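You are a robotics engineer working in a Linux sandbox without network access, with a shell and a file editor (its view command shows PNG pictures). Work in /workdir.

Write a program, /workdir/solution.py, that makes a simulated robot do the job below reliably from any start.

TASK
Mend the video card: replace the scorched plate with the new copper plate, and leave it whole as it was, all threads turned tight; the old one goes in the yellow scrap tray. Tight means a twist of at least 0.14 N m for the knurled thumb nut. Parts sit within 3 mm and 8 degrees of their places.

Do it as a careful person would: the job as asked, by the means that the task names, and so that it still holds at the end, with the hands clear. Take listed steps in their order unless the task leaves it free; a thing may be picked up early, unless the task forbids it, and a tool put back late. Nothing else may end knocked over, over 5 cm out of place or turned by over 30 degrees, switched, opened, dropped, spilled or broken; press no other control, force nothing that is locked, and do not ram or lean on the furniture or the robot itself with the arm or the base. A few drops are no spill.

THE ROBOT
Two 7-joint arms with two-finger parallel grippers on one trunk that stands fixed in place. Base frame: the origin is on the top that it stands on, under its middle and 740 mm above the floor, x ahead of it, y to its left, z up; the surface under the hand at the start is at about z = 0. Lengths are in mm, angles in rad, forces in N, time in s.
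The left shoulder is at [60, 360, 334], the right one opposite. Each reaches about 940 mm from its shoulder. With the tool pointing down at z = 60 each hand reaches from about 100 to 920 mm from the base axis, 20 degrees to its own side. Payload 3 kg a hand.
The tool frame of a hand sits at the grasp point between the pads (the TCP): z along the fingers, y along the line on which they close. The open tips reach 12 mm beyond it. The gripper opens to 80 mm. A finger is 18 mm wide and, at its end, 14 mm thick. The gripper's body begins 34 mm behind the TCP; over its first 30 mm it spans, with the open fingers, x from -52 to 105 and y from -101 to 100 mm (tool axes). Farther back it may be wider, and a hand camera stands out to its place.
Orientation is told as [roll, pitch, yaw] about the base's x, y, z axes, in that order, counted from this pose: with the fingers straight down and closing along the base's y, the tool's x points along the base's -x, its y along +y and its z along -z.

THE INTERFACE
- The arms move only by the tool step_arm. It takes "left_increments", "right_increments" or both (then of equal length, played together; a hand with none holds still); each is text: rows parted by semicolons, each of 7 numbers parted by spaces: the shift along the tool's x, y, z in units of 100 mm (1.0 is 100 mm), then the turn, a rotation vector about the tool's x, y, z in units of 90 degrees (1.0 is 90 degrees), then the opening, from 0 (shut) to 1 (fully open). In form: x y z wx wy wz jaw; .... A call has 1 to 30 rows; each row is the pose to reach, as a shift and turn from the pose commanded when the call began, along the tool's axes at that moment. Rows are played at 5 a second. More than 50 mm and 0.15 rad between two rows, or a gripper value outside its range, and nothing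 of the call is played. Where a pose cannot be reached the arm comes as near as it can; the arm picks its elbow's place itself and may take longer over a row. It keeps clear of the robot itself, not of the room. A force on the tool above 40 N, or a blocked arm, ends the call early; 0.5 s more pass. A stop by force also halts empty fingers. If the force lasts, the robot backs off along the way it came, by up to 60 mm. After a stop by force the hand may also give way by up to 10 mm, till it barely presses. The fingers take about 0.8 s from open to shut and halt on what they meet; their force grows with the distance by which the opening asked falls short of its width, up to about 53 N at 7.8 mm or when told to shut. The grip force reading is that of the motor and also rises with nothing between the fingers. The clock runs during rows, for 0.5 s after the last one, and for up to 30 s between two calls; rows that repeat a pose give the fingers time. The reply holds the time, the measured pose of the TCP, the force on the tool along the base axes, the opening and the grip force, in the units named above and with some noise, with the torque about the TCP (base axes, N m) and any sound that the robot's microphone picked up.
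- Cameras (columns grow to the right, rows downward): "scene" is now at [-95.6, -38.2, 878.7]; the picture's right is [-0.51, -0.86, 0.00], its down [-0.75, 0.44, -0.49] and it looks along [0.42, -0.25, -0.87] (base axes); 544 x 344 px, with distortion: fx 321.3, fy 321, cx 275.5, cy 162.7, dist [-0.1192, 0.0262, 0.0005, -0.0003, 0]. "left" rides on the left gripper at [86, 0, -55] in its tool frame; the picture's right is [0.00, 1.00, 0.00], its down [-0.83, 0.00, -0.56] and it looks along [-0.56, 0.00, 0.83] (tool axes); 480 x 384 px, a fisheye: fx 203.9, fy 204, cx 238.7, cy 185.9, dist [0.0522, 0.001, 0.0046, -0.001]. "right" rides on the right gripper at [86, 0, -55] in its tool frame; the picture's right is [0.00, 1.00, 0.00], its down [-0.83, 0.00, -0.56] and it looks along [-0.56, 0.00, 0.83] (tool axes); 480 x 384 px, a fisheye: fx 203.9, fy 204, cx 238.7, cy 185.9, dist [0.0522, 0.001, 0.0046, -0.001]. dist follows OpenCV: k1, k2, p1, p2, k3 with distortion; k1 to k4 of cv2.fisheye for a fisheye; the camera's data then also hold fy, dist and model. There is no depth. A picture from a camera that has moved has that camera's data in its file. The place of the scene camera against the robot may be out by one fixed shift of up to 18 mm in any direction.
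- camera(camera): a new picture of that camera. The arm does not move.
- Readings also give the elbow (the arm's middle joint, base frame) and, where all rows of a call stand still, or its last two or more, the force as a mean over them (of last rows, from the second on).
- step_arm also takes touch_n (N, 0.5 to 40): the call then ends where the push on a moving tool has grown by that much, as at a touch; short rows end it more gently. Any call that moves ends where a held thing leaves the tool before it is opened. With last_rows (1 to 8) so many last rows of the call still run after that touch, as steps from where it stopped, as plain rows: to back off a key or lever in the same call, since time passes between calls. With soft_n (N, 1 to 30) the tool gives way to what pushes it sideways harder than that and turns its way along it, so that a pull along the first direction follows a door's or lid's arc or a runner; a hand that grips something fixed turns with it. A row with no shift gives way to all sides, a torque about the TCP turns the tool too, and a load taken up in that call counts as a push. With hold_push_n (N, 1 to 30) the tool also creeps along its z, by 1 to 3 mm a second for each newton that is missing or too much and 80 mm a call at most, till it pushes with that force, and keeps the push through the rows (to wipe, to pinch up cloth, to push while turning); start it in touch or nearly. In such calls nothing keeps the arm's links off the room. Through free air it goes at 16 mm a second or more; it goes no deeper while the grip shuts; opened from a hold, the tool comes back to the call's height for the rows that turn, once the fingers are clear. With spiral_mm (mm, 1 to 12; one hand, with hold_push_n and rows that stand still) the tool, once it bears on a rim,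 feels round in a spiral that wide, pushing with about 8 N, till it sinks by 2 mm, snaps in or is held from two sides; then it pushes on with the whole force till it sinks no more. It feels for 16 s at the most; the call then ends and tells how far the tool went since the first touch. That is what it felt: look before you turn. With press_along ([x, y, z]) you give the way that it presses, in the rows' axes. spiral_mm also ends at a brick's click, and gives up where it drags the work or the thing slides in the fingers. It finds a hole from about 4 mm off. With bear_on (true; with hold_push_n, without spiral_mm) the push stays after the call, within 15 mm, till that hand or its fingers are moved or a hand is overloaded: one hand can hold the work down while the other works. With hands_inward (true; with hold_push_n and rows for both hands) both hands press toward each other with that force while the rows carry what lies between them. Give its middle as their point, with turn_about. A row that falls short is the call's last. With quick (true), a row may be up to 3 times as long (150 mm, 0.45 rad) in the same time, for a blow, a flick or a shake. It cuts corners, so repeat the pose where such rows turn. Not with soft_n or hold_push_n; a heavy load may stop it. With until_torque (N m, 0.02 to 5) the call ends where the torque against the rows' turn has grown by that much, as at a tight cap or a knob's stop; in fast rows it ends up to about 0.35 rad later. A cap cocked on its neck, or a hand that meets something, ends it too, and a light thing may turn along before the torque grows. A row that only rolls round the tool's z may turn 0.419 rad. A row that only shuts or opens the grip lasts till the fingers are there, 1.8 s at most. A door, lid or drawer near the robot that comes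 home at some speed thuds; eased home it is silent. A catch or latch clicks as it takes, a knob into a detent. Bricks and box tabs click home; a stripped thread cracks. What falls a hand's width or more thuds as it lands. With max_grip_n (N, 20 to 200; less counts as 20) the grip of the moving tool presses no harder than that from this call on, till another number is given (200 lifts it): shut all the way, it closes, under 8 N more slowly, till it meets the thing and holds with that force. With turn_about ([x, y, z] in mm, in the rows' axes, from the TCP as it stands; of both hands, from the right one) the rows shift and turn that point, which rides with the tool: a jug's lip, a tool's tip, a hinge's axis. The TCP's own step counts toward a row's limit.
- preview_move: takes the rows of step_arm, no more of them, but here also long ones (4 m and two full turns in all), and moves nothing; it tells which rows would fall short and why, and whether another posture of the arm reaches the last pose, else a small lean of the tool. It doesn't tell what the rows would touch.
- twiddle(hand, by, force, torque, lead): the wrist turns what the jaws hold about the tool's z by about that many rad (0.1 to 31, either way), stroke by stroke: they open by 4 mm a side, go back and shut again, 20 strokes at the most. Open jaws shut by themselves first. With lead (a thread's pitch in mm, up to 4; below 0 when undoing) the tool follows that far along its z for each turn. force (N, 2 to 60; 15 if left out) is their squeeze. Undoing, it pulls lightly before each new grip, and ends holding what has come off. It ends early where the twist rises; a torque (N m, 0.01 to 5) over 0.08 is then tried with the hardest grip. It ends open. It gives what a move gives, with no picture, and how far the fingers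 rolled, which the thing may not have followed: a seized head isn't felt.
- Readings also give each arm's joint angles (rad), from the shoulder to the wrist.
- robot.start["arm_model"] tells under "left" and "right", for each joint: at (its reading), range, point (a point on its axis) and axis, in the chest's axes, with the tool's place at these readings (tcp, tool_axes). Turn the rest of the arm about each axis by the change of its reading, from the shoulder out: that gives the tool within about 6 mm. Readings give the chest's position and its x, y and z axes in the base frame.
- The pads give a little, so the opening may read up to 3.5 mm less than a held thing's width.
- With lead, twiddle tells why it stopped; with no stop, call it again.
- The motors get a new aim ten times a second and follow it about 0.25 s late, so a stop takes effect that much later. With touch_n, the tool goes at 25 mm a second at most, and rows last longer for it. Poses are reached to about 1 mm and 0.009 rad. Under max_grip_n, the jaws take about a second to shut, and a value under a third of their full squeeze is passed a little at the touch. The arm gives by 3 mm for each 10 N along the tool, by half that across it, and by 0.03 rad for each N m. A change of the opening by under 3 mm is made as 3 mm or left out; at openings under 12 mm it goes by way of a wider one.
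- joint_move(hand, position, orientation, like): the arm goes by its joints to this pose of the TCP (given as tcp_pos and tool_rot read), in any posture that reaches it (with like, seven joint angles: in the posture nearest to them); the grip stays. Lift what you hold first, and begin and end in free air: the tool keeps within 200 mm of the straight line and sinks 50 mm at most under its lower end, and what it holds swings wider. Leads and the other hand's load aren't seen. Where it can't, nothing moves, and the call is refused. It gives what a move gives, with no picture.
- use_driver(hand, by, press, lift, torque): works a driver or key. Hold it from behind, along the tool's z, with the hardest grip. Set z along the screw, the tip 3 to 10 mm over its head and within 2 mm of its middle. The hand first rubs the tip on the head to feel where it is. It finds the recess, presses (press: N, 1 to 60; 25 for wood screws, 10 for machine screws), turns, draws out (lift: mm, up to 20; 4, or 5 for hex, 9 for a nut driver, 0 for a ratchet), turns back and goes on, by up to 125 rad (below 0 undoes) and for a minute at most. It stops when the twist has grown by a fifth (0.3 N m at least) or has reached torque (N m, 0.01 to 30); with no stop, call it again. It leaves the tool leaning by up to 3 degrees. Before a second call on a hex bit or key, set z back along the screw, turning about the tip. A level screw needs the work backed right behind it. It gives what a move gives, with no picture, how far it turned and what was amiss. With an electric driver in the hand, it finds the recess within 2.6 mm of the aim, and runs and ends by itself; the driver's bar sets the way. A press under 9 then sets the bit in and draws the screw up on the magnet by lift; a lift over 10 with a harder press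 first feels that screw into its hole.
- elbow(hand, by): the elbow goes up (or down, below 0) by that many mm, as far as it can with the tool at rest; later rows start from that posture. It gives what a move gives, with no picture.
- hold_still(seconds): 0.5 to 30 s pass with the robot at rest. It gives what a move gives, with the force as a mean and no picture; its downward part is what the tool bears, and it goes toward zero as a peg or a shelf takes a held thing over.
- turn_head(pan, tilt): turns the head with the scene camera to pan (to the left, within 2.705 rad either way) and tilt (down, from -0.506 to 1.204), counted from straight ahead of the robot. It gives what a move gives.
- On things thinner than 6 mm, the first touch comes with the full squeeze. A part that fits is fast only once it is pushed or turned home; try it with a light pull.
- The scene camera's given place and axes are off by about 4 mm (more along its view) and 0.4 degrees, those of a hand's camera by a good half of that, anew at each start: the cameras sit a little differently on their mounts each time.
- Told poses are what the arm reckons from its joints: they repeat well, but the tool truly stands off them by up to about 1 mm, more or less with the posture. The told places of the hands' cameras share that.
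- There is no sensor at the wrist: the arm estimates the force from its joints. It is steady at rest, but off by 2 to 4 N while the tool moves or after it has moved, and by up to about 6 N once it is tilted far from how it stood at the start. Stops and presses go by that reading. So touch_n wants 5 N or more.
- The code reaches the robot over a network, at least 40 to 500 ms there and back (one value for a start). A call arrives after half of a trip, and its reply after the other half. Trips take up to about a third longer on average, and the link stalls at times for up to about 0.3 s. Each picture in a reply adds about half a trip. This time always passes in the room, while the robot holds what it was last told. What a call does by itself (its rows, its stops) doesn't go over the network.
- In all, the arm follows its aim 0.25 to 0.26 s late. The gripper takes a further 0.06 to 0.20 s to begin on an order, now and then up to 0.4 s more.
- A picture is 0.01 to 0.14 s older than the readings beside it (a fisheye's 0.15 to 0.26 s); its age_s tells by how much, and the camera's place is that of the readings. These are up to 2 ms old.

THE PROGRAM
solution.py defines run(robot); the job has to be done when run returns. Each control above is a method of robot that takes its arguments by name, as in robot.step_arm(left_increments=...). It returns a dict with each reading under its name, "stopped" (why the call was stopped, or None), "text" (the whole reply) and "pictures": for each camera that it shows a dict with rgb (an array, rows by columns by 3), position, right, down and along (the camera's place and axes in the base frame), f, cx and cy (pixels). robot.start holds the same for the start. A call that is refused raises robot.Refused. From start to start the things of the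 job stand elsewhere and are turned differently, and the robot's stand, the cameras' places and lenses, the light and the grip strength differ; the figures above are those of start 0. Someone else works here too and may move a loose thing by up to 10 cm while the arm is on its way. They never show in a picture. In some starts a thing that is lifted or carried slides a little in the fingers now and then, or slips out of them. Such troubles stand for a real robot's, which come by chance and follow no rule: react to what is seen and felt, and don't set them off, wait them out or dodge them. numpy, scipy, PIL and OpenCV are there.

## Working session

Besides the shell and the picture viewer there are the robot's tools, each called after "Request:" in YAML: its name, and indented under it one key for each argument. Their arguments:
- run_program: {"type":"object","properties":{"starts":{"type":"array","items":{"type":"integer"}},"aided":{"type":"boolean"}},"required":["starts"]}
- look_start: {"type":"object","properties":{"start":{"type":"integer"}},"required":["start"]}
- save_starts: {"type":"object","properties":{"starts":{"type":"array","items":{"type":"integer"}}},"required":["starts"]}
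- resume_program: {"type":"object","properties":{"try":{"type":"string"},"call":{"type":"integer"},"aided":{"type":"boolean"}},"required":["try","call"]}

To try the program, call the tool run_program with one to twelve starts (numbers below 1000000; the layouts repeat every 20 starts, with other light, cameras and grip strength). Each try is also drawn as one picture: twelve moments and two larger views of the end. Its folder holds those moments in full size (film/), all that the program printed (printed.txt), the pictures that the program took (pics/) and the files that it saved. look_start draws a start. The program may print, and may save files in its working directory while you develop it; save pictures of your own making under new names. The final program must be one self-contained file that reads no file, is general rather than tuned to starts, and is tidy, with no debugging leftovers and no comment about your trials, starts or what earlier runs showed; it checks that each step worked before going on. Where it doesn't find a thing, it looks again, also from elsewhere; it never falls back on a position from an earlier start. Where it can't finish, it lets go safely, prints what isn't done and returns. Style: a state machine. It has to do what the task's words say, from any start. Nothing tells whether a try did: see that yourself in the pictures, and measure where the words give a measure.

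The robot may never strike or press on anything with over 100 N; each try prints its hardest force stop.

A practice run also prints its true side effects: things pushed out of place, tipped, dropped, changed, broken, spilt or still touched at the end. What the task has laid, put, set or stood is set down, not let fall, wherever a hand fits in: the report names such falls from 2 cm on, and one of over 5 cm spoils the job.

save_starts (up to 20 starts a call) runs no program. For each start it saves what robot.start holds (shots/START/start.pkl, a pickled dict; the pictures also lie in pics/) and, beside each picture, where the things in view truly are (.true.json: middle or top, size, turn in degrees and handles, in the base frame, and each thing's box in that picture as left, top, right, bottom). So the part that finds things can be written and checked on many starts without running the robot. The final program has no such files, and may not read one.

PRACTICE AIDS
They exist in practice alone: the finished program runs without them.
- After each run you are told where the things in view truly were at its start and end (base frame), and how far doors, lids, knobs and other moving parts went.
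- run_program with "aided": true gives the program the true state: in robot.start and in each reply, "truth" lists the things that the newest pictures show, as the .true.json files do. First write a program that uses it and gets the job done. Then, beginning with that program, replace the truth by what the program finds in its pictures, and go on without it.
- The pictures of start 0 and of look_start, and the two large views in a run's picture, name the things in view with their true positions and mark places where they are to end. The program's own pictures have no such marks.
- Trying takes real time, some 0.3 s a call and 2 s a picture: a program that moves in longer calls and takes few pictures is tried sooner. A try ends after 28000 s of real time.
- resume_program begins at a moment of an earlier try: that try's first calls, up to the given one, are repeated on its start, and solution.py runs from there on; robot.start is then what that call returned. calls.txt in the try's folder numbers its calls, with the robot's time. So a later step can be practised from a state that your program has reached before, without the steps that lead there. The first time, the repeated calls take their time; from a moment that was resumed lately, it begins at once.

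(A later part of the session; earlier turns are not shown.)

```bash
cd /workdir && cat src/60_handling*
```

```text
# ----------------------------------------------------------------------------- looking round and handling parts

OVERVIEW_HEIGHT = 325.0
HAND_UNDERSIDE = np.vstack([grid((-30, 0, 30), np.linspace(-100, 100, 9), -34).reshape(-1, 3),
                            grid((-9, 9), (-40, -20, 20, 40), 12).reshape(-1, 3), [(87, 0, -41), (105, 0, -41)]])
DETOURS = [(0, 0), (4, 60), (4, -60), (8, 130), (8, -130)]
FIRM_HOLD = 2.5
RIM_DEPTH = 3.5
FINGER_ROOM = 2.4
STEEPEST_TOOL = 1.3
NUT_LIFT = 15.0
THREAD_PITCH = 0.7
FLAT_ANGLE = math.pi / 4
TURNING_GAP = 32.0
TURNINGS = [(0, 5, 0.0), (1, 4, 0.0), (3, 3, 0.0), (7, 2, 0.0), (10, 2, 0.2), (10, 2, -0.2),
            (17, 1, 0.0), (19, 1, 0.25), (19, 1, -0.25)]  # (cost, flats in a stroke, pitch)


def underside_with(part, grip):
    """The lowest points of the hand and of the part that it holds, in the tool's frame."""
    return np.vstack([HAND_UNDERSIDE, carry(inv(grip), part.kind.underside)])


def squared(held, grip):
    """How a part sits once the pads have shut on it: they leave it only its shift and turn in their plane."""
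    off = held @ grip
    return pose(off[:3, 3] * (1, 0, 1), turn_of(off) * (0, 1, 0)) @ inv(grip)


class Handling:
    """The working arm's skills: to look round, and to pick up, carry, set down, insert and turn parts."""

    def __init__(self, arm, room):
        self.arm, self.room = arm, room
        self.carried = None
        self.held, self.width, self.least_width = np.eye(4), 0.0, 0.0
        self.misses = []
        self.pocket = np.eye(4)
        self.chance = np.random.default_rng(0)
        self.variety = 0.0

    def varied(self, options):
        """Options by their cost, which after a trouble is shaken a little so that the next try differs."""
        return cheapest_first((cost + self.variety * self.chance.random(), *rest) for cost, *rest in options)

    def look_round(self, centre, height):
        """Views of a point from above it, or as near as the arm gets, with the hand turned four ways."""
        arm, options = self.arm, []
        yaw, offsets = yaw_of(arm.tool @ FINGERS_DOWN), (0, -40, 40, -90, 90, -150, 150)
        for x, y, turn, lift in itertools.product(offsets, offsets, (0, -1, 1), (0, 50)):
            tool = level(centre[0] + x, centre[1] + y, height + lift, yaw + turn) @ FINGERS_DOWN
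            options.append((math.hypot(x, y) * 25 / height + abs(turn) + lift / 5, [tool], None))
        arm.get_ready(self.varied(options), wanted=3)
        arm.set_jaw(80)
        views, stand = [arm.look()], arm.joints
        for turn in (1, 2, 3, -1, -2, -3):
            posture = stand + np.eye(7)[6] * turn * 1.35 * np.sign(stand[6] + 0.8)
            if len(views) < 4 and self.room.slack(arm.hand, posture, travelling=True) > 0 and arm.travel(posture):
                arm.set_jaw(80)
                views.append(arm.look())
        return views

    def is_at_pocket(self, tool):
        return gap(self.pocket, tool)[0] < 22

    def clears_rim(self, tool):
        """The plate's pocket has notches for the fingers only in the middle of two sides; elsewhere they stay above its rim."""
        local = inv(self.pocket) @ tool
        tips = carry(local, [(-9, 0, 12), (9, 0, 12)])
        return not self.is_at_pocket(tool) or abs(local[1, 1]) > 0.9 or tips[:, 2].min() > -RIM_DEPTH

    def may_end_at(self, tool):
        return self.clears_rim(tool) and tilt_of(tool) < STEEPEST_TOOL

    def opening_for(self, part, place, grip):
        """The widest opening that leaves the fingers room round a part, and how much room that is."""
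        width = part.kind.width_in(grip)
        openings = (part.kind.opening + width - part.kind.size[1], width + 10, width + 6)
        rooms = [min(self.room.finger_room(self.arm.hand, place @ grip, opening, part.name), (opening - width) / 2, 4)
                 for opening in openings]
        best = np.argmax(np.round(rooms, 1))
        return openings[best], rooms[best]

    def taking_cost(self, part, place, grip):
        """What speaks against taking a part there with a grip; inf if it can't be done. Troubles make it bolder."""
        hand, tool = self.arm.hand, place @ grip
        if not self.clears_rim(tool) or self.room.hand_slack([tool])[0] <= 0:
            return math.inf
        want = max(0.0, FINGER_ROOM - self.opening_for(part, place, grip)[1])
        misses = sum(np.less(gap(tool, missed), (4, 0.1)).all() for missed in self.misses)
        if misses > 2 or want > FINGER_ROOM + min(1.0, self.variety / 8):
            return math.inf
        return 8 * want + 14 * misses if self.room.can_reach(hand, way_up(hand, tool)[::-1]) else math.inf

    def takes_easily(self, part, place, grip):
        return self.room.hand_slack([place @ grip])[0] > 2 * AMPLE_SLACK and self.taking_cost(part, place, grip) < 5

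    def choices(self, part, grips, targets, start=None):
        """Grips and targets that the hand has room for, as (cost, want of room, grip, target, first and last pose)."""
        for grip_cost, grip in grips:
            first = part.place @ grip if start is None else start
            grip_cost += self.taking_cost(part, part.place, grip) if start is None else 0.0
            if grip_cost == math.inf:
                continue
            lasts = [target @ grip for _, target in targets]
            for (target_cost, target), last, slack in zip(targets, lasts, self.room.hand_slack(lasts)):
                want = max(0.0, AMPLE_SLACK - slack)
                if slack > (0 if start is None else -4) and self.may_end_at(last):
                    yield grip_cost + target_cost + want + 3 * gap(first, last)[1], want, grip, target, first, last

    def skims(self, part, grips, targets, start=None):
        """The ways to bring a part low over the table, from where it lies or from a tool's pose that holds it."""
        room, hand = self.room, self.arm.hand
        choices = [(cost + detour_cost, detour, *rest) for cost, *rest in self.choices(part, grips, targets, start)
                   for detour_cost, detour in DETOURS]
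        for cost, detour, want, grip, target, first, last in self.varied(choices)[:2500]:
            chord = last[:2, 3] - first[:2, 3]
            aside = np.array([-chord[1], chord[0]]) * detour / max(norm(chord), 60)
            way = room.skim([first, shifted(blend(first, last, 0.5), *aside), last], underside_with(part, grip))
            if room.tall_slack(carry_each(way, carry(inv(grip), part.kind.body)), -2.0).min() > 0:
                lead_in = way_up(hand, first)[::-1] if start is None else [first]
                yield cost - want, lead_in + way + way_up(hand, last), (grip, target, way)

    def way_down(self, part, grip, tool):
        """Poses from the height of travel down to a tool's; near the table they keep a held part straight."""
        above = self.room.skim([tool], underside_with(part, grip))[0]
        rise = TRAVEL_HEIGHT - above[2, 3]
        return [raised(self.arm.hand, above, rise * share) for share in (1, 0.6, 0.3) if rise > 0] + [above, tool]

    def can_come_down(self, part, grip, tool):
        with self.room.carrying(part.kind, grip):
            return self.room.can_reach(self.arm.hand, self.way_down(part, grip, tool))

    def grips_for(self, part, targets):
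        """The grips with which a part can come down on one of the targets."""
        return [grip for _, grip in part.kind.grips
                if any(self.may_end_at(target @ grip) and self.can_come_down(part, grip, target @ grip)
                       for _, target in targets)]

    def lifts(self, part, grips, targets):
        """The ways to lift a part high, with grips that can come down on a target from there."""
        usable = []
        for cost, _, grip, target, first, last in self.varied(self.choices(part, grips, targets))[:600]:
            if not any(grip is known for known in usable) and self.can_come_down(part, grip, last):
                usable.append(grip)
                lead_in = way_up(self.arm.hand, first)[:0:-1]
                yield cost, lead_in + self.way_down(part, grip, first)[::-1], (grip, target, None)

    def confirm(self, part, within=7.0):
        """Looks whether a part lies where it is thought to, and notes its exact place."""
        place, quality = part.kind.fit([self.arm.look()], part.place)
        distance, angle = gap(place, part.place)
        if quality < part.kind.sure or distance > within or angle > 0.15:
            raise Trouble(f'the {part.name} is not where it was')
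        if distance > part.kind.blur:
            part.place = place

    def straddle(self, part, grip):
        """From above a part, brings the open fingers round it. A first touch may be just a swing of the reading."""
        arm, kind = self.arm, part.kind
        arm.hover(part.place @ grip, kind.depth + 22, jaw=kind.opening / 80, rest=2)
        self.confirm(part)
        target, self.width = part.place @ grip, kind.width_in(grip)
        self.least_width = min(self.width, kind.size[1]) - 5
        opening = self.opening_for(part, part.place, grip)[0]
        arm.hover(target, kind.depth + 10, jaw=opening / 80, rest=3 * (opening != kind.opening))
        if not any(arm.hover(target, 0, speed=20, rest=1, touch_n=7) for _ in range(2)):
            self.misses.append(target)
            raise Trouble(f'the fingers met something at the {part.name}')
        arm.settle(target, close=0.5)

    def holds(self):
        return self.least_width < self.arm.width < self.width + 0.8

    def shut_on(self, part):
        """Shuts the fingers on a part; where they meet the pocket's rim, they try a little higher."""
        arm, opening = self.arm, self.arm.width
        for _ in range(4):
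            if arm.shut():
                if not self.is_at_pocket(arm.tool) or arm.width < self.width - 0.1:
                    break
            arm.set_jaw(opening)
            arm.move(shifted(arm.aim, z=0.6), rest=2)
        if not self.holds():
            self.misses.append(arm.aim)
            arm.set_jaw(opening)
            raise Trouble(f'the fingers missed the {part.name}')

    def fetch(self, part, targets, spare=False):
        """Picks a part up with a grip that lets it be brought to one of the targets; gives how far it slid."""
        arm, grips = self.arm, part.kind.grips + part.kind.spare_grips * spare
        self.room.low.pop(part.name, None)
        try:
            try:
                grip = arm.get_ready(self.skims(part, grips, targets))[0]
            except NoWay:
                grip = arm.get_ready(self.lifts(part, grips, targets))[0]
            self.straddle(part, grip)
            self.shut_on(part)
        finally:
            part.put(part.place)
        return self.lift(part, grip)

    def lift(self, part, grip):
        """Lifts a part that the fingers have shut on clear of what is round it; gives how far it slid."""
        arm, start = self.arm, self.arm.aim
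        self.held = squared(inv(arm.tool) @ part.place, grip)
        self.carried, part.fitted = part, False
        del self.room.low[part.name]
        arm.move(*self.room.skim([start], underside_with(part, grip)), speed=25, rest=1, touch_n=14,
                 max_grip_n=FULL_GRIP)
        if arm.stopped and self.holds():
            arm.lower(arm.aim[2, 3] - start[2, 3] + 1)
            self.release()
            raise Trouble(f'the {part.name} does not come away')
        self.check_hold()
        return self.slide()

    def check_hold(self):
        part = self.carried
        part.place = self.arm.tool @ self.held
        if not self.holds():
            self.carried = None
            raise Trouble(f'the {part.name} slipped out of the fingers')

    def slide(self):
        """Looks at the held part and notes how it sits; gives how far it has slid, inf where that doesn't show."""
        kind = self.carried.kind
        place, quality = kind.fit_held(self.arm.look(), self.arm.tool @ self.held)
        held = squared(inv(self.arm.tool) @ place, inv(self.held))
        slid = norm(carry(held, kind.underside) - carry(self.held, kind.underside), axis=-1).max()
        if quality < kind.sure or gap(held, self.held)[0] > kind.depth:
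            return math.inf
        if slid > FIRM_HOLD:
            self.held = held
        return slid

    def bring(self, targets):
        """Carries the held part to above one of the targets, and gives that."""
        arm, part, grip = self.arm, self.carried, inv(self.held)
        try:
            _, target, way = arm.way_on(self.skims(part, [(0, grip)], targets, arm.aim))
        except NoWay:
            arm.rise()
            self.check_hold()
            ways = ((cost, self.way_down(part, grip, target @ grip) + way_up(arm.hand, target @ grip), target)
                    for cost, target in targets if self.may_end_at(target @ grip))
            try:
                with self.room.carrying(part.kind, grip):
                    target = arm.get_ready(self.varied(ways))
            finally:
                self.check_hold()
            way = self.room.skim([target @ grip], underside_with(part, grip))
        arrived = arm.move(*way, speed=110, rest=2)
        self.check_hold()
        if not arrived:
            raise Trouble(f'the {self.carried.name} was held up on its way')
        return target

    def height_over(self, target):
        return (self.arm.tool @ self.held)[2, 3] - target[2, 3]

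    def set_down(self, target):
        """Lowers the held part till it stands on something, and lets go."""
        arm = self.arm
        touched = arm.lower(max(1.0, self.height_over(target) - 10), 6, speed=25) or arm.lower(25, 6, speed=12)
        self.check_hold()
        if not touched or self.height_over(target) > 11:
            self.room.low[f'blocked {len(self.room.low)}'] = Box(target, self.carried.kind.size)
            raise Trouble(f'the {self.carried.name} did not come to stand')
        self.release()

    def open_fingers(self):
        """Opens the fingers clear of whatever may be between them."""
        if self.arm.jaw * 80 < self.width + 5:
            self.arm.set_jaw(max(self.arm.width, self.width) + 8)

    def release(self):
        arm, part = self.arm, self.carried
        part.put(arm.tool @ self.held)
        self.carried = None
        arm.set_jaw(part.kind.opening)
        arm.rise(speed=70, rest=2)

    def insert(self, target, entry, play):
        """Lowers the held part into a seat that begins so high above its target; tells whether it is home."""
        arm, kind = self.arm, self.carried.kind
        ready = shifted(target, z=entry + 4) @ inv(self.held)
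        arm.move(shifted(ready, z=4), ready, speed=40, rest=1, touch_n=7)
        arm.settle(ready, lever=kind.size[0] / 2)
        if not arm.lower(min(entry + 8, 12), speed=8) and entry > 4:
            arm.lower(entry - 4, speed=15)
        self.check_hold()
        if self.height_over(target) > play:
            arm.feel_round(3)
            self.check_hold()
        return self.height_over(target) <= play

    def take_up_turning(self, nut, way):
        """Brings the open fingers round a nut with as much room to turn as can be had; gives the grip and the stroke."""
        options = []
        for (cost, flats, pitch), yaw in itertools.product(TURNINGS, np.linspace(0, 2 * math.pi, 48, endpoint=False)):
            grip, stroke = grip_pose(yaw, NUT.depth, 0, pitch), way * flats * FLAT_ANGLE
            tool = nut.place @ grip
            turning = [tool] + rolled(tool, stroke)
            want = max(0.0, AMPLE_SLACK - self.room.hand_slack(turning).min())
            turning = turning[:-1:2] + turning[-1:]
            path = way_up(self.arm.hand, tool)[:0:-1] + turning + turning[-2::-1]
            way_off = turning[1:] + way_up(self.arm.hand, shifted(turning[-1], z=NUT_LIFT)) if way < 0 else []
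            options.append((cost + want, path + way_off, (grip, stroke)))
        grip, stroke = self.arm.get_ready(self.varied(options))
        self.straddle(nut, grip)
        return grip, stroke

    def rolled_from(self, start, stroke):
        """How far the tool stands from the start of a stroke, clockwise."""
        return wrap(yaw_of(start) - yaw_of(self.arm.aim) - stroke / 2) + stroke / 2

    def turn(self, nut, start, stroke, squeeze):
        """Shuts the fingers on a nut and turns it as far as its thread leads.

        Gives the start of the next stroke, moved to where the nut has drawn the hand, and whether this one was whole.
        """
        arm, top = self.arm, nut.place[2, 3]
        rise = np.clip(top - stroke * THREAD_PITCH / (2 * math.pi), NUT_TOP, NUT_LOOSE_TOP) - top
        tools = [start] + rolled(start, stroke, rise)
        if squeeze == FULL_GRIP:
            arm.play([(start, 0.0)], max_grip_n=SOFT_GRIP)
        whole = arm.play([(tool, 0.0) for tool in tools + tools[-1:]], max_grip_n=squeeze)
        if whole and not self.holds():
            raise Trouble(f'the fingers missed the {nut.name}')
        rise *= np.clip(self.rolled_from(start, stroke) / stroke, 0, 1)
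        nut.put(shifted(nut.place, z=rise))
        return shifted(start, *np.clip(0.4 * (arm.tool - start)[:2, 3], -0.6, 0.6), rise), whole

    def wind_back(self, start, stroke):
        """Opens the fingers and rolls back to the start of a stroke."""
        for _ in range(3):
            tools = [self.arm.aim] + rolled(start, self.rolled_from(start, stroke))[::-1] + [start]
            if self.arm.play([(tool, TURNING_GAP / 80) for tool in tools]):
                return
        raise Trouble('the hand was held up at the nut')
```

```bash
cd /workdir && cat src/70_job*
```

```text
# ----------------------------------------------------------------------------- the job

MOST_TROUBLES_IN_A_STEP = 12
MOST_TROUBLES = 30
MOST_TURNS = 14
TIGHT_TWIST = 0.17
TURNING_GRIP = 32
LONGEST_SLIDE = 15.0


class State(enum.Enum):
    SURVEY = 'find the card, the tray and the copper plate'
    UNDO_NUT = 'undo the thumb nuts'
    PARK_NUT = 'take the thumb nuts off'
    PARK_COOLER = 'take the shroud and the heat sink off'
    SCRAP_OLD_PLATE = 'put the scorched plate in the tray'
    FIT_NEW_PLATE = 'fit the copper plate'
    SEAT_COOLER = 'put the heat sink and the shroud back'
    SET_NUT = 'put the thumb nuts back'
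    TIGHTEN_NUT = 'turn the thumb nuts tight'
    INSPECT = 'check the card'
    RECOVER = 'put things right after a trouble'
    DONE = 'done'


PUTTING_STATES = (State.SCRAP_OLD_PLATE, State.FIT_NEW_PLATE, State.SEAT_COOLER, State.SET_NUT)


class Job:
    """The state machine. A state's method does one step and checks it; what is known then gives the next state."""

    def __init__(self, robot):
        self.robot, self.room = robot, Room()
        self.arms = {hand: Arm(robot, hand, self.room) for hand in SIDE}
        self.hand = Handling(self.arms['right'], self.room)
        self.card, self.views = None, []
        self.shroud = Part('shroud', SHROUD, self.room)
        self.sink = Part('heat sink', SINK, self.room)
        self.old_plate = Part('scorched plate', OLD_PLATE, self.room)
        self.new_plate = Part('copper plate', NEW_PLATE, self.room)
        self.tray = Part('tray', TRAY, self.room)
        self.nuts = [Part(name, NUT, self.room) for name in ('first nut', 'second nut')]
        self.surveyed = self.inspected = False
        self.step, self.part = State.SURVEY, None
        self.trouble, self.troubles = None, []

    @property
    def arm(self):
        return self.hand.arm

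    def on_card(self, z, along=0.0):
        return self.card @ level(along, 0, z)

    def is_on_stud(self, nut):
        return nut is not self.hand.carried and nut.is_at(shifted(nut.home, z=2), 8)

    def next_step(self):
        """The state that comes next, and the part that it deals with."""
        if not self.surveyed:
            return State.SURVEY, None
        if not self.new_plate.fitted:
            for nut in self.nuts:
                if not nut.is_parked():
                    return (State.UNDO_NUT if self.is_on_stud(nut) else State.PARK_NUT), nut
            for part in (self.shroud, self.sink):
                if not part.is_parked():
                    return State.PARK_COOLER, part
            if not self.old_plate.fitted:
                return State.SCRAP_OLD_PLATE, self.old_plate
            return State.FIT_NEW_PLATE, self.new_plate
        for part in (self.sink, self.shroud):
            if not part.fitted:
                return State.SEAT_COOLER, part
        for nut in reversed(self.nuts):
            if not nut.tight:
                return (State.TIGHTEN_NUT if self.is_on_stud(nut) else State.SET_NUT), nut
        return (State.DONE if self.inspected else State.INSPECT), None

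    def run(self):
        state = self.step
        while state is not State.DONE:
            self.hand.variety = 4.0 * self.troubles.count((self.step, self.part))
            try:
                getattr(self, state.name.lower())()
            except (Trouble, self.robot.Refused) as trouble:
                print(f'Trouble at "{state.value}": {trouble}.')
                self.troubles.append((self.step, self.part))
                if self.troubles.count(self.troubles[-1]) > MOST_TROUBLES_IN_A_STEP or len(self.troubles) > MOST_TROUBLES:
                    break
                self.trouble, state = trouble, State.RECOVER
            else:
                self.step, self.part = self.next_step()
                state = self.step
        self.let_go()
        steps = list(State)
        left = [later.value for later in steps[steps.index(self.step):steps.index(State.RECOVER)]]
        print('Not done: ' + '; '.join(left) + '.' if left else 'The card is mended.')

    def let_go(self):
        """Sets down what the hand may still hold, and takes the hand away."""
        hand, arm = self.hand, self.arm
        with contextlib.suppress(Trouble, self.robot.Refused):
            if hand.carried is not None:
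                self.lay_aside(self.parking_spots(hand.carried))
        with contextlib.suppress(Trouble, self.robot.Refused):
            if hand.carried is not None:
                arm.lower(arm.aim[2, 3] - 12, 6, speed=20)
                hand.release()
            hand.open_fingers()
            arm.stand_by()

    # ---- finding things

    def use(self, hand):
        """Makes one arm the working one, with the other out of its way."""
        self.arms[other(hand)].stand_by()
        self.hand.arm = self.arms[hand]

    def head_views(self):
        yield View(self.robot.camera(camera='scene')['pictures']['scene'])
        for arm in self.arms.values():
            arm.stand_by()
        for pan, tilt in ((0, 1.2), (-0.9, 1.1), (0.9, 1.1), (0, 0.8), (-1.8, 1.1), (1.8, 1.1)):
            self.robot.turn_head(pan=pan, tilt=tilt)
            yield View(self.robot.camera(camera='scene')['pictures']['scene'])

    def calibrate(self, views, place):
        """Corrects the working camera's mount from views of the shroud; gives that one's pose, or None."""
        place, quality, shift = fit_outline(views, SHROUD, redness, place, calibrate=True)
        if quality < 0.7:
            return None
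        self.arm.lens_shift = shift
        return place

    def calibrate_closely(self, views):
        """Adds views from near to those from high up; gives the shroud's pose as the near ones show it."""
        near = self.hand.look_round(self.shroud.place[:3, 3], TRAVEL_HEIGHT + 5)
        place = self.calibrate(views + near, self.shroud.place)
        if place is None:
            raise Trouble('the shroud does not show clearly')
        self.arm.calibrated = True
        return fit_outline(near, SHROUD, redness, place, reach=4.0)[0]

    def change_hands(self, part):
        """Lets the other arm go on if it can reach a part."""
        hand, room = self.arm.hand, self.room_at_rest()
        if not any(room.can_reach(other(hand), way_up(other(hand), part.place @ grip)[::-1]) for _, grip in part.kind.grips):
            return
        self.use(other(hand))
        try:
            if not self.arm.calibrated:
                self.calibrate_closely(self.hand.look_round(self.shroud.place[:3, 3], OVERVIEW_HEIGHT))
        except Trouble:
            self.use(hand)

    def overview(self, hand, spot):
        """Looks down on a spot with one hand; gives the card's pose if it lies there."""
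        self.use(hand)
        self.views = self.hand.look_round(spot, OVERVIEW_HEIGHT)
        for guess in list(SHROUD.guesses(self.views, spot, SHROUD_TOP, 200)):
            place = self.calibrate(self.views, guess)
            if place is not None:
                return at_height(place, 0)
        return None

    def find_card(self):
        for head_view in self.head_views():
            for spot in red_patches(head_view)[:1]:
                card = self.overview(min(SIDE, key=lambda hand: norm(spot - shoulder(hand))), spot)
                if card is not None:
                    return card
        raise Trouble('the card is not to be seen')

    def room_at_rest(self):
        """The room with nothing low on the table and the arms out of each other's way."""
        room = copy.copy(self.room)
        room.low, room.joints = {}, {side: REST for side in SIDE}
        return room

    def ease(self, hand):
        """How well an arm reaches the places of the job."""
        room = self.room_at_rest()
        parts = [self.sink, self.new_plate, self.old_plate, *self.nuts]
        reached = [np.mean([room.can_stand(hand, part.place @ grip) for _, grip in part.kind.grips]) for part in parts]
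        reached.append(np.mean([room.can_stand(hand, self.tray.place @ grip) for _, grip in OLD_PLATE.grips]))
        return float(np.log(np.array(reached) + 0.001).sum()) + (0.5 if hand == self.arm.hand else 0.0)

    def note_card(self, card):
        self.card = card
        self.room.work = carry(card, (40, -100, 0))[:2]
        self.room.low.update(card_solids(card))
        self.shroud.begin_at(self.on_card(SHROUD_TOP))
        self.sink.begin_at(self.on_card(FAN_TOP))
        self.old_plate.begin_at(self.on_card(SEAT_TOP))
        self.hand.pocket = self.old_plate.home
        for nut, end in zip(self.nuts, (1, -1)):
            nut.begin_at(self.on_card(NUT_TOP, end * STUD_SPACING))

    def may_lie_at(self, part, kind, place):
        """Whether a part could rest on something there, and no twin of it does."""
        points = carry(place, kind.body)
        under = max(solid.top * (solid.ground_distance(points).min() < 3) for solid in self.room.pieces(part.name))
        taken = part in self.nuts and any(nut.is_at(place, 18) for nut in self.nuts if nut is not part)
        return -5 < points[:, 2].min() < under + 8 and not taken

    def sightings(self, part, views, near, reach):
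        """The kinds and poses in which views show a part round a pose, the likeliest first.

        It is taken to lie flat at a height that is known unless another pose fits clearly better.
        """
        def fitted(kind, start, spread, doubt):
            place, quality = kind.fit(views, start, spread)
            return doubt + 0.1 * gap(place, near)[0] / reach - quality, quality, kind, place

        def distinct(fits):
            fits = cheapest_first(fits)
            return [fit for i, fit in enumerate(fits) if all(gap(fit[3], better[3])[0] > 30 for better in fits[:i])]

        def plausible(fits):
            return [fit for fit in fits if fit[1] > fit[2].sure and self.may_lie_at(part, *fit[2:])]

        fits, kinds = [], (NUT, LYING_NUT) if part in self.nuts else (part.kind,)
        for kind in kinds:
            starts = [level(*near[:3, 3], yaw_of(near))] + [part.home] * int(gap(part.home, near)[0] < reach + 40)
            for z in {round(near[2, 3]), kind.size[2], kind.size[2] + BOARD_TOP, round(part.home[2, 3])}:
                starts += kind.guesses(views, near[:3, 3], z, reach)
            fits += [fitted(kind, start, LYING_FLAT, 0.0) for start in starts]
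            fits += [fitted(kind, start, LEVEL_ANYWHERE, 0.05) for start in starts]
        for kind in kinds[::-1] * 2:
            if not any(fit[1] > CLEAR_FIT - 0.05 for fit in plausible(fits)):
                rough = distinct(fit for fit in fits if fit[2] is kind and fit[1] > 0.15)[:3]
                fits += [fitted(kind, fit[3] @ rest, ANY_POSE, 0.12) for fit in rough for rest in kind.rests]
        return [fit[2:] for fit in distinct(plausible(fits))]

    def likely_places(self, part):
        """Where a part was last, then where it shows from high up."""
        yield part.place
        for centre in (part.place, self.card):
            views = self.hand.look_round(centre[:2, 3], OVERVIEW_HEIGHT)
            yield from [place for _, place in self.sightings(part, views, part.place, 400)[:3]]

    def locate(self, part):
        """Looks for a part till it shows from near. On its stud or on the table, that tells more than the views do."""
        for near in self.likely_places(part):
            views = self.hand.look_round(near[:2, 3], 150)
            for kind, found in self.sightings(part, views, near, 70)[:1]:
                place = min((way for _, way in any_way_round(kind, [(0, found)])), key=lambda way: gap(way, part.place)[1])
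                flat = level(*place[:3, 3], yaw_of(place))
                over_table = all(piece.ground_distance(place[:3, 3]) > 0 for piece in self.room.pieces(part.name))
                if kind is NUT and norm(place[:2, 3] - part.home[:2, 3]) < 4:
                    place = at_height(part.home, np.clip(place[2, 3], NUT_TOP, NUT_LOOSE_TOP))
                elif over_table and place[2, 3] < kind.size[2] + 4 and tilt_of(place) < (0.04 if kind.is_long else 0.1):
                    place = kind.fit(views, at_height(flat, kind.size[2]))[0]
                elif tilt_of(place) < 0.04:
                    place = flat
                elif kind is LYING_NUT:
                    place = unrolled(place)
                part.kind = kind
                part.put(place)
                return
        raise Trouble(f'the {part.name} is not to be seen')

    def parking_spots(self, part):
        """Free places on the table for a part, as (cost, pose)."""
        step, kind = 5, part.kind
        offsets = np.arange(-510, 511, step)
        ground = carry(self.card, grid(offsets, offsets))
        free = (np.nan_to_num(colour_at(self.views, bare, ground)).max(0) > 0.5).astype(np.uint8)
        free = cv2.distanceTransform(cv2.morphologyEx(free, cv2.MORPH_CLOSE, np.ones((5, 5))), cv2.DIST_L2, 5) * step
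        for solid in [solid for name, solid in self.room.low.items() if name != part.name] + self.room.tall:
            free = np.minimum(free, solid.ground_distance(ground))
        cells = np.argwhere(norm(ground - self.card[:3, 3], axis=-1)[::3, ::3] < 400) * 3
        where = ground[cells[:, 0], cells[:, 1]]
        reach = norm((where - shoulder(self.arm.hand))[:, :2], axis=-1)
        effort = (norm(where - part.place[:3, 3], axis=-1) / 30 + np.maximum(np.abs(reach - 430) - 170, 0) / 8
                  + np.maximum(110 - self.room.tall_slack(where[:, None] + (0, 0, 90), 0), 0) / 5)
        spots = []
        for yaw in np.arange(0, max(kind.period, 0.1), math.pi / 6):
            under = cells[:, None] + np.round(carry(level(0, 0, 0, yaw), kind.underside)[:, 1::-1] / step).astype(int)
            least = free[under[..., 0], under[..., 1]].min(-1)
            cost = np.where(least < 25, np.inf, effort + np.maximum(60 - least, 0) / 4)
            for _ in range(9 if kind.period else 16):
                best = cost.argmin()
                if np.isfinite(cost[best]):
                    spots.append((cost[best], level(*where[best, :2], kind.size[2], yaw_of(self.card) + yaw)))
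                    cost[norm(where - where[best], axis=-1) < 55] = np.inf
        if not spots:
            raise Trouble('there is no free place on the table')
        cheapest = min(cost for cost, _ in spots)
        return any_way_round(kind, [(cost - cheapest, spot) for cost, spot in spots])

    def seats(self, part):
        """The poses in which a part is where it has to end, as (cost, pose)."""
        if part is self.old_plate:
            floor = at_height(self.tray.place, TRAY_FLOOR + OLD_PLATE.size[2])
            return any_way_round(OLD_PLATE, [(0, floor), (2, floor @ level(0, 0, 0, math.pi / 4))])
        if part is self.new_plate:
            return any_way_round(NEW_PLATE, [(0, self.old_plate.home)])
        if part in self.nuts:
            seats = any_way_round(NUT, [(0, at_height(part.home, NUT_LOOSE_TOP))])
            return [(cost, seat @ KNOB_IN_NUT) for cost, seat in seats] if part.kind is LYING_NUT else seats
        return [(0, part.home)]

    # ---- the states

    def survey(self):
        self.room.work = None
        for arm in self.arms.values():
            arm.rise(OVERVIEW_HEIGHT + 20)
        card = self.find_card()
        tray = TRAY.find(self.views, card[:3, 3], TRAY.size[2], 450)
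        plate = NEW_PLATE.find(self.views, card[:3, 3], HOLDER_TOP, 420)
        if tray is None or plate is None:
            raise Trouble('the tray or the copper plate is not to be seen')
        if (inv(card) @ tray)[1, 3] < 0:
            card = card @ level(0, 0, 0, math.pi)
        leaflet = find_leaflet(self.views, card)
        if leaflet is None:
            raise Trouble('the leaflet is not to be seen')
        self.room.tall = leaflet_solids(leaflet)
        self.tray.begin_at(tray)
        self.new_plate.begin_at(plate)
        self.room.low['holder'] = holder_solid(self.views, plate)
        self.note_card(card)
        best = max(SIDE, key=self.ease)
        if best != self.arm.hand and self.overview(best, card[:3, 3]) is None:
            raise Trouble('the other hand does not see the card')
        self.note_card(at_height(self.calibrate_closely(self.views), 0))
        self.surveyed = True

    def undo_nut(self):
        """Ends with the nut in the hand, so that it can't catch in its thread again."""
        hand, arm, nut = self.hand, self.arm, self.part
        grip, stroke = hand.take_up_turning(nut, -1)
        start = arm.aim
        for _ in np.arange(0, MOST_TURNS, -stroke / (2 * math.pi)):
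            squeeze = FULL_GRIP if nut.place[2, 3] < NUT_TOP + THREAD_PITCH else TURNING_GRIP
            start, whole = hand.turn(nut, start, stroke, squeeze)
            if whole and nut.place[2, 3] > NUT_LOOSE_TOP - 1:
                gripped, z = arm.aim, arm.tool[2, 3]
                if arm.move(shifted(gripped, z=5), speed=5, rest=1, touch_n=12) and arm.tool[2, 3] - z > 3:
                    nut.put(arm.tool @ inv(grip))
                    hand.lift(nut, grip)
                    return
                arm.move(gripped)
            hand.wind_back(start, stroke)
        raise Trouble('the nut does not come off')

    def lay_aside(self, spots):
        """Sets the held part down on the table and looks where it lies."""
        hand, part = self.hand, self.hand.carried
        spot = hand.bring(spots)
        hand.set_down(spot)
        part.put(level(*part.place[:2, 3], spot[2, 3], yaw_of(part.place)))
        hand.confirm(part, 12)
        part.put(part.place)

    def keep_spot_for(self, part):
        """Marks the place where a part of the cooler is likely to be put once what lies on it is off."""
        room, low = self.room, self.room.low
        over = [self.shroud, part] + [nut for nut in self.nuts if not nut.is_parked()]
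        room.low = {name: solid for name, solid in low.items() if name not in [upper.name for upper in over]}
        try:
            plans = room.plans(self.arm.hand, self.hand.skims(part, part.kind.grips, self.parking_spots(part)), 2)
        finally:
            room.low = low
        if plans:
            room.low['kept for the ' + part.name] = Box(plans[0][2][1], part.kind.size, ())

    def park(self, part, suits=lambda spot: True):
        for later in (self.sink, self.shroud):
            if later is not part and not later.is_parked() and 'kept for the ' + later.name not in self.room.low:
                self.keep_spot_for(later)
        self.room.low.pop('kept for the ' + part.name, None)
        spots = [(cost, spot) for cost, spot in self.parking_spots(part) if suits(spot)]
        if self.hand.carried is None:
            self.hand.fetch(part, spots, spare=True)
        self.lay_aside(spots)

    def park_nut(self):
        self.park(self.part)

    def park_cooler(self):
        self.park(self.part)

    def scrap_old_plate(self):
        hand, plate = self.hand, self.old_plate
        hand.fetch(plate, self.seats(plate))
        spot = hand.bring(self.seats(plate))
        hand.confirm(self.tray, 12)
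        hand.set_down(spot)
        plate.put(at_height(plate.place, spot[2, 3]))
        hand.confirm(plate, 15)
        plate.fitted = True

    def fit(self, part, entry, play):
        """Fetches a part and lowers it into a seat that begins so high above its end.

        A long part that has slid in the fingers shows well how it sits and is aimed anew; a small one is gripped anew.
        """
        hand, seats = self.hand, self.seats(part)
        slid = hand.fetch(part, seats)
        for _ in range(4):
            if slid > (LONGEST_SLIDE if part.kind.is_long else FIRM_HOLD):
                raise Trouble(f'the {part.name} slid in the fingers')
            seat = hand.bring(seats)
            slid = hand.slide()
            if slid <= FIRM_HOLD:
                break
        else:
            raise Trouble(f'the {part.name} keeps sliding in the fingers')
        if not hand.insert(seat, entry, play):
            raise Trouble(f'the {part.name} does not go into its place')
        hand.release()
        if part.kind is LYING_NUT:
            part.kind = NUT
            part.put(seat @ inv(KNOB_IN_NUT))
            self.locate(part)
        else:
            part.put(seat)
            hand.confirm(part, 3)
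        part.fitted = True

    def fit_new_plate(self):
        self.fit(self.new_plate, 3, 1.5)

    def seat_cooler(self):
        foot = self.part.home[2, 3] - self.part.kind.size[2]
        self.fit(self.part, STUD_TOP - foot, 2.0)

    def set_nut(self):
        self.fit(self.part, STUD_TOP + NUT.size[2] - NUT_LOOSE_TOP, 3.5)

    def tighten_nut(self):
        """Turns till the pads slip round the nut, which they do well before its thread would strip.

        The twist's reading drifts as the arm moves, so only the twist that goes when the fingers open counts.
        It rises and falls as the pads pass the nut's corners, so the strokes differ in length.
        """
        hand, arm, nut = self.hand, self.arm, self.part
        _, longest = hand.take_up_turning(nut, 1)
        start, turns, twists = arm.aim, 0.0, []
        while sum(twist > TIGHT_TWIST for twist in twists) < 3:
            if turns > MOST_TURNS:
                raise Trouble('the nut does not come tight')
            seated = nut.place[2, 3] < NUT_TOP + 1
            stroke = longest - seated * (len(twists) % 3) * FLAT_ANGLE / 3
            start, whole = hand.turn(nut, start, stroke, TURNING_GRIP + 4 * max(0.0, turns - 10))
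            turns += stroke / (2 * math.pi)
            gripping = arm.twist
            if whole and arm.set_jaw(TURNING_GAP):
                twists.append(gripping - arm.twist)
            hand.wind_back(start, stroke)
        print(f'The {nut.name} is tight with {sorted(twists)[-2]:.2f} N m.')
        nut.put(nut.home)
        nut.tight = True

    def inspect(self):
        views = self.hand.look_round(self.card[:3, 3], TRAVEL_HEIGHT + 15)
        for part in (*self.nuts, self.shroud):
            place, quality = part.kind.fit(views, part.home, ANY_POSE)
            if quality < part.kind.sure or norm(place[:3, 3] - part.home[:3, 3]) > 2.5:
                self.part, part.tight = part, False
                raise Trouble(f'the {part.name} does not sit as it did')
        self.inspected = True

    def work_round(self, part):
        """Where the arm has found no way with a part, it moves that to an easier place or the other arm goes on, by turns."""
        if self.step in PUTTING_STATES and self.troubles.count((self.step, part)) % 2:
            with contextlib.suppress(NoWay):
                grips = self.hand.grips_for(part, self.seats(part))
                return self.park(part, lambda spot: any(self.hand.takes_easily(part, spot, grip) for grip in grips))
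        return self.change_hands(part)

    def lies_in_tray(self, part):
        corners = carry(inv(self.tray.place) @ part.place, part.kind.body)
        return np.abs(corners[:, :2]).max() < TRAY.size[0] / 2 and corners[:, 2].max() < 0

    def recover(self):
        hand, part = self.hand, self.part
        if hand.carried is not None:
            self.lay_aside(self.parking_spots(hand.carried))
        else:
            hand.open_fingers()
            if part is not None:
                self.locate(part)
        if part is self.old_plate:
            self.locate(self.tray)
            part.fitted = self.lies_in_tray(part)
        if part is not None and isinstance(self.trouble, NoWay):
            self.work_round(part)


def any_way_round(kind, targets):
    return [(cost, target @ level(0, 0, 0, yaw)) for cost, target in targets for yaw in kind.same_looks()]


def run(robot):
    Job(robot).run()
```

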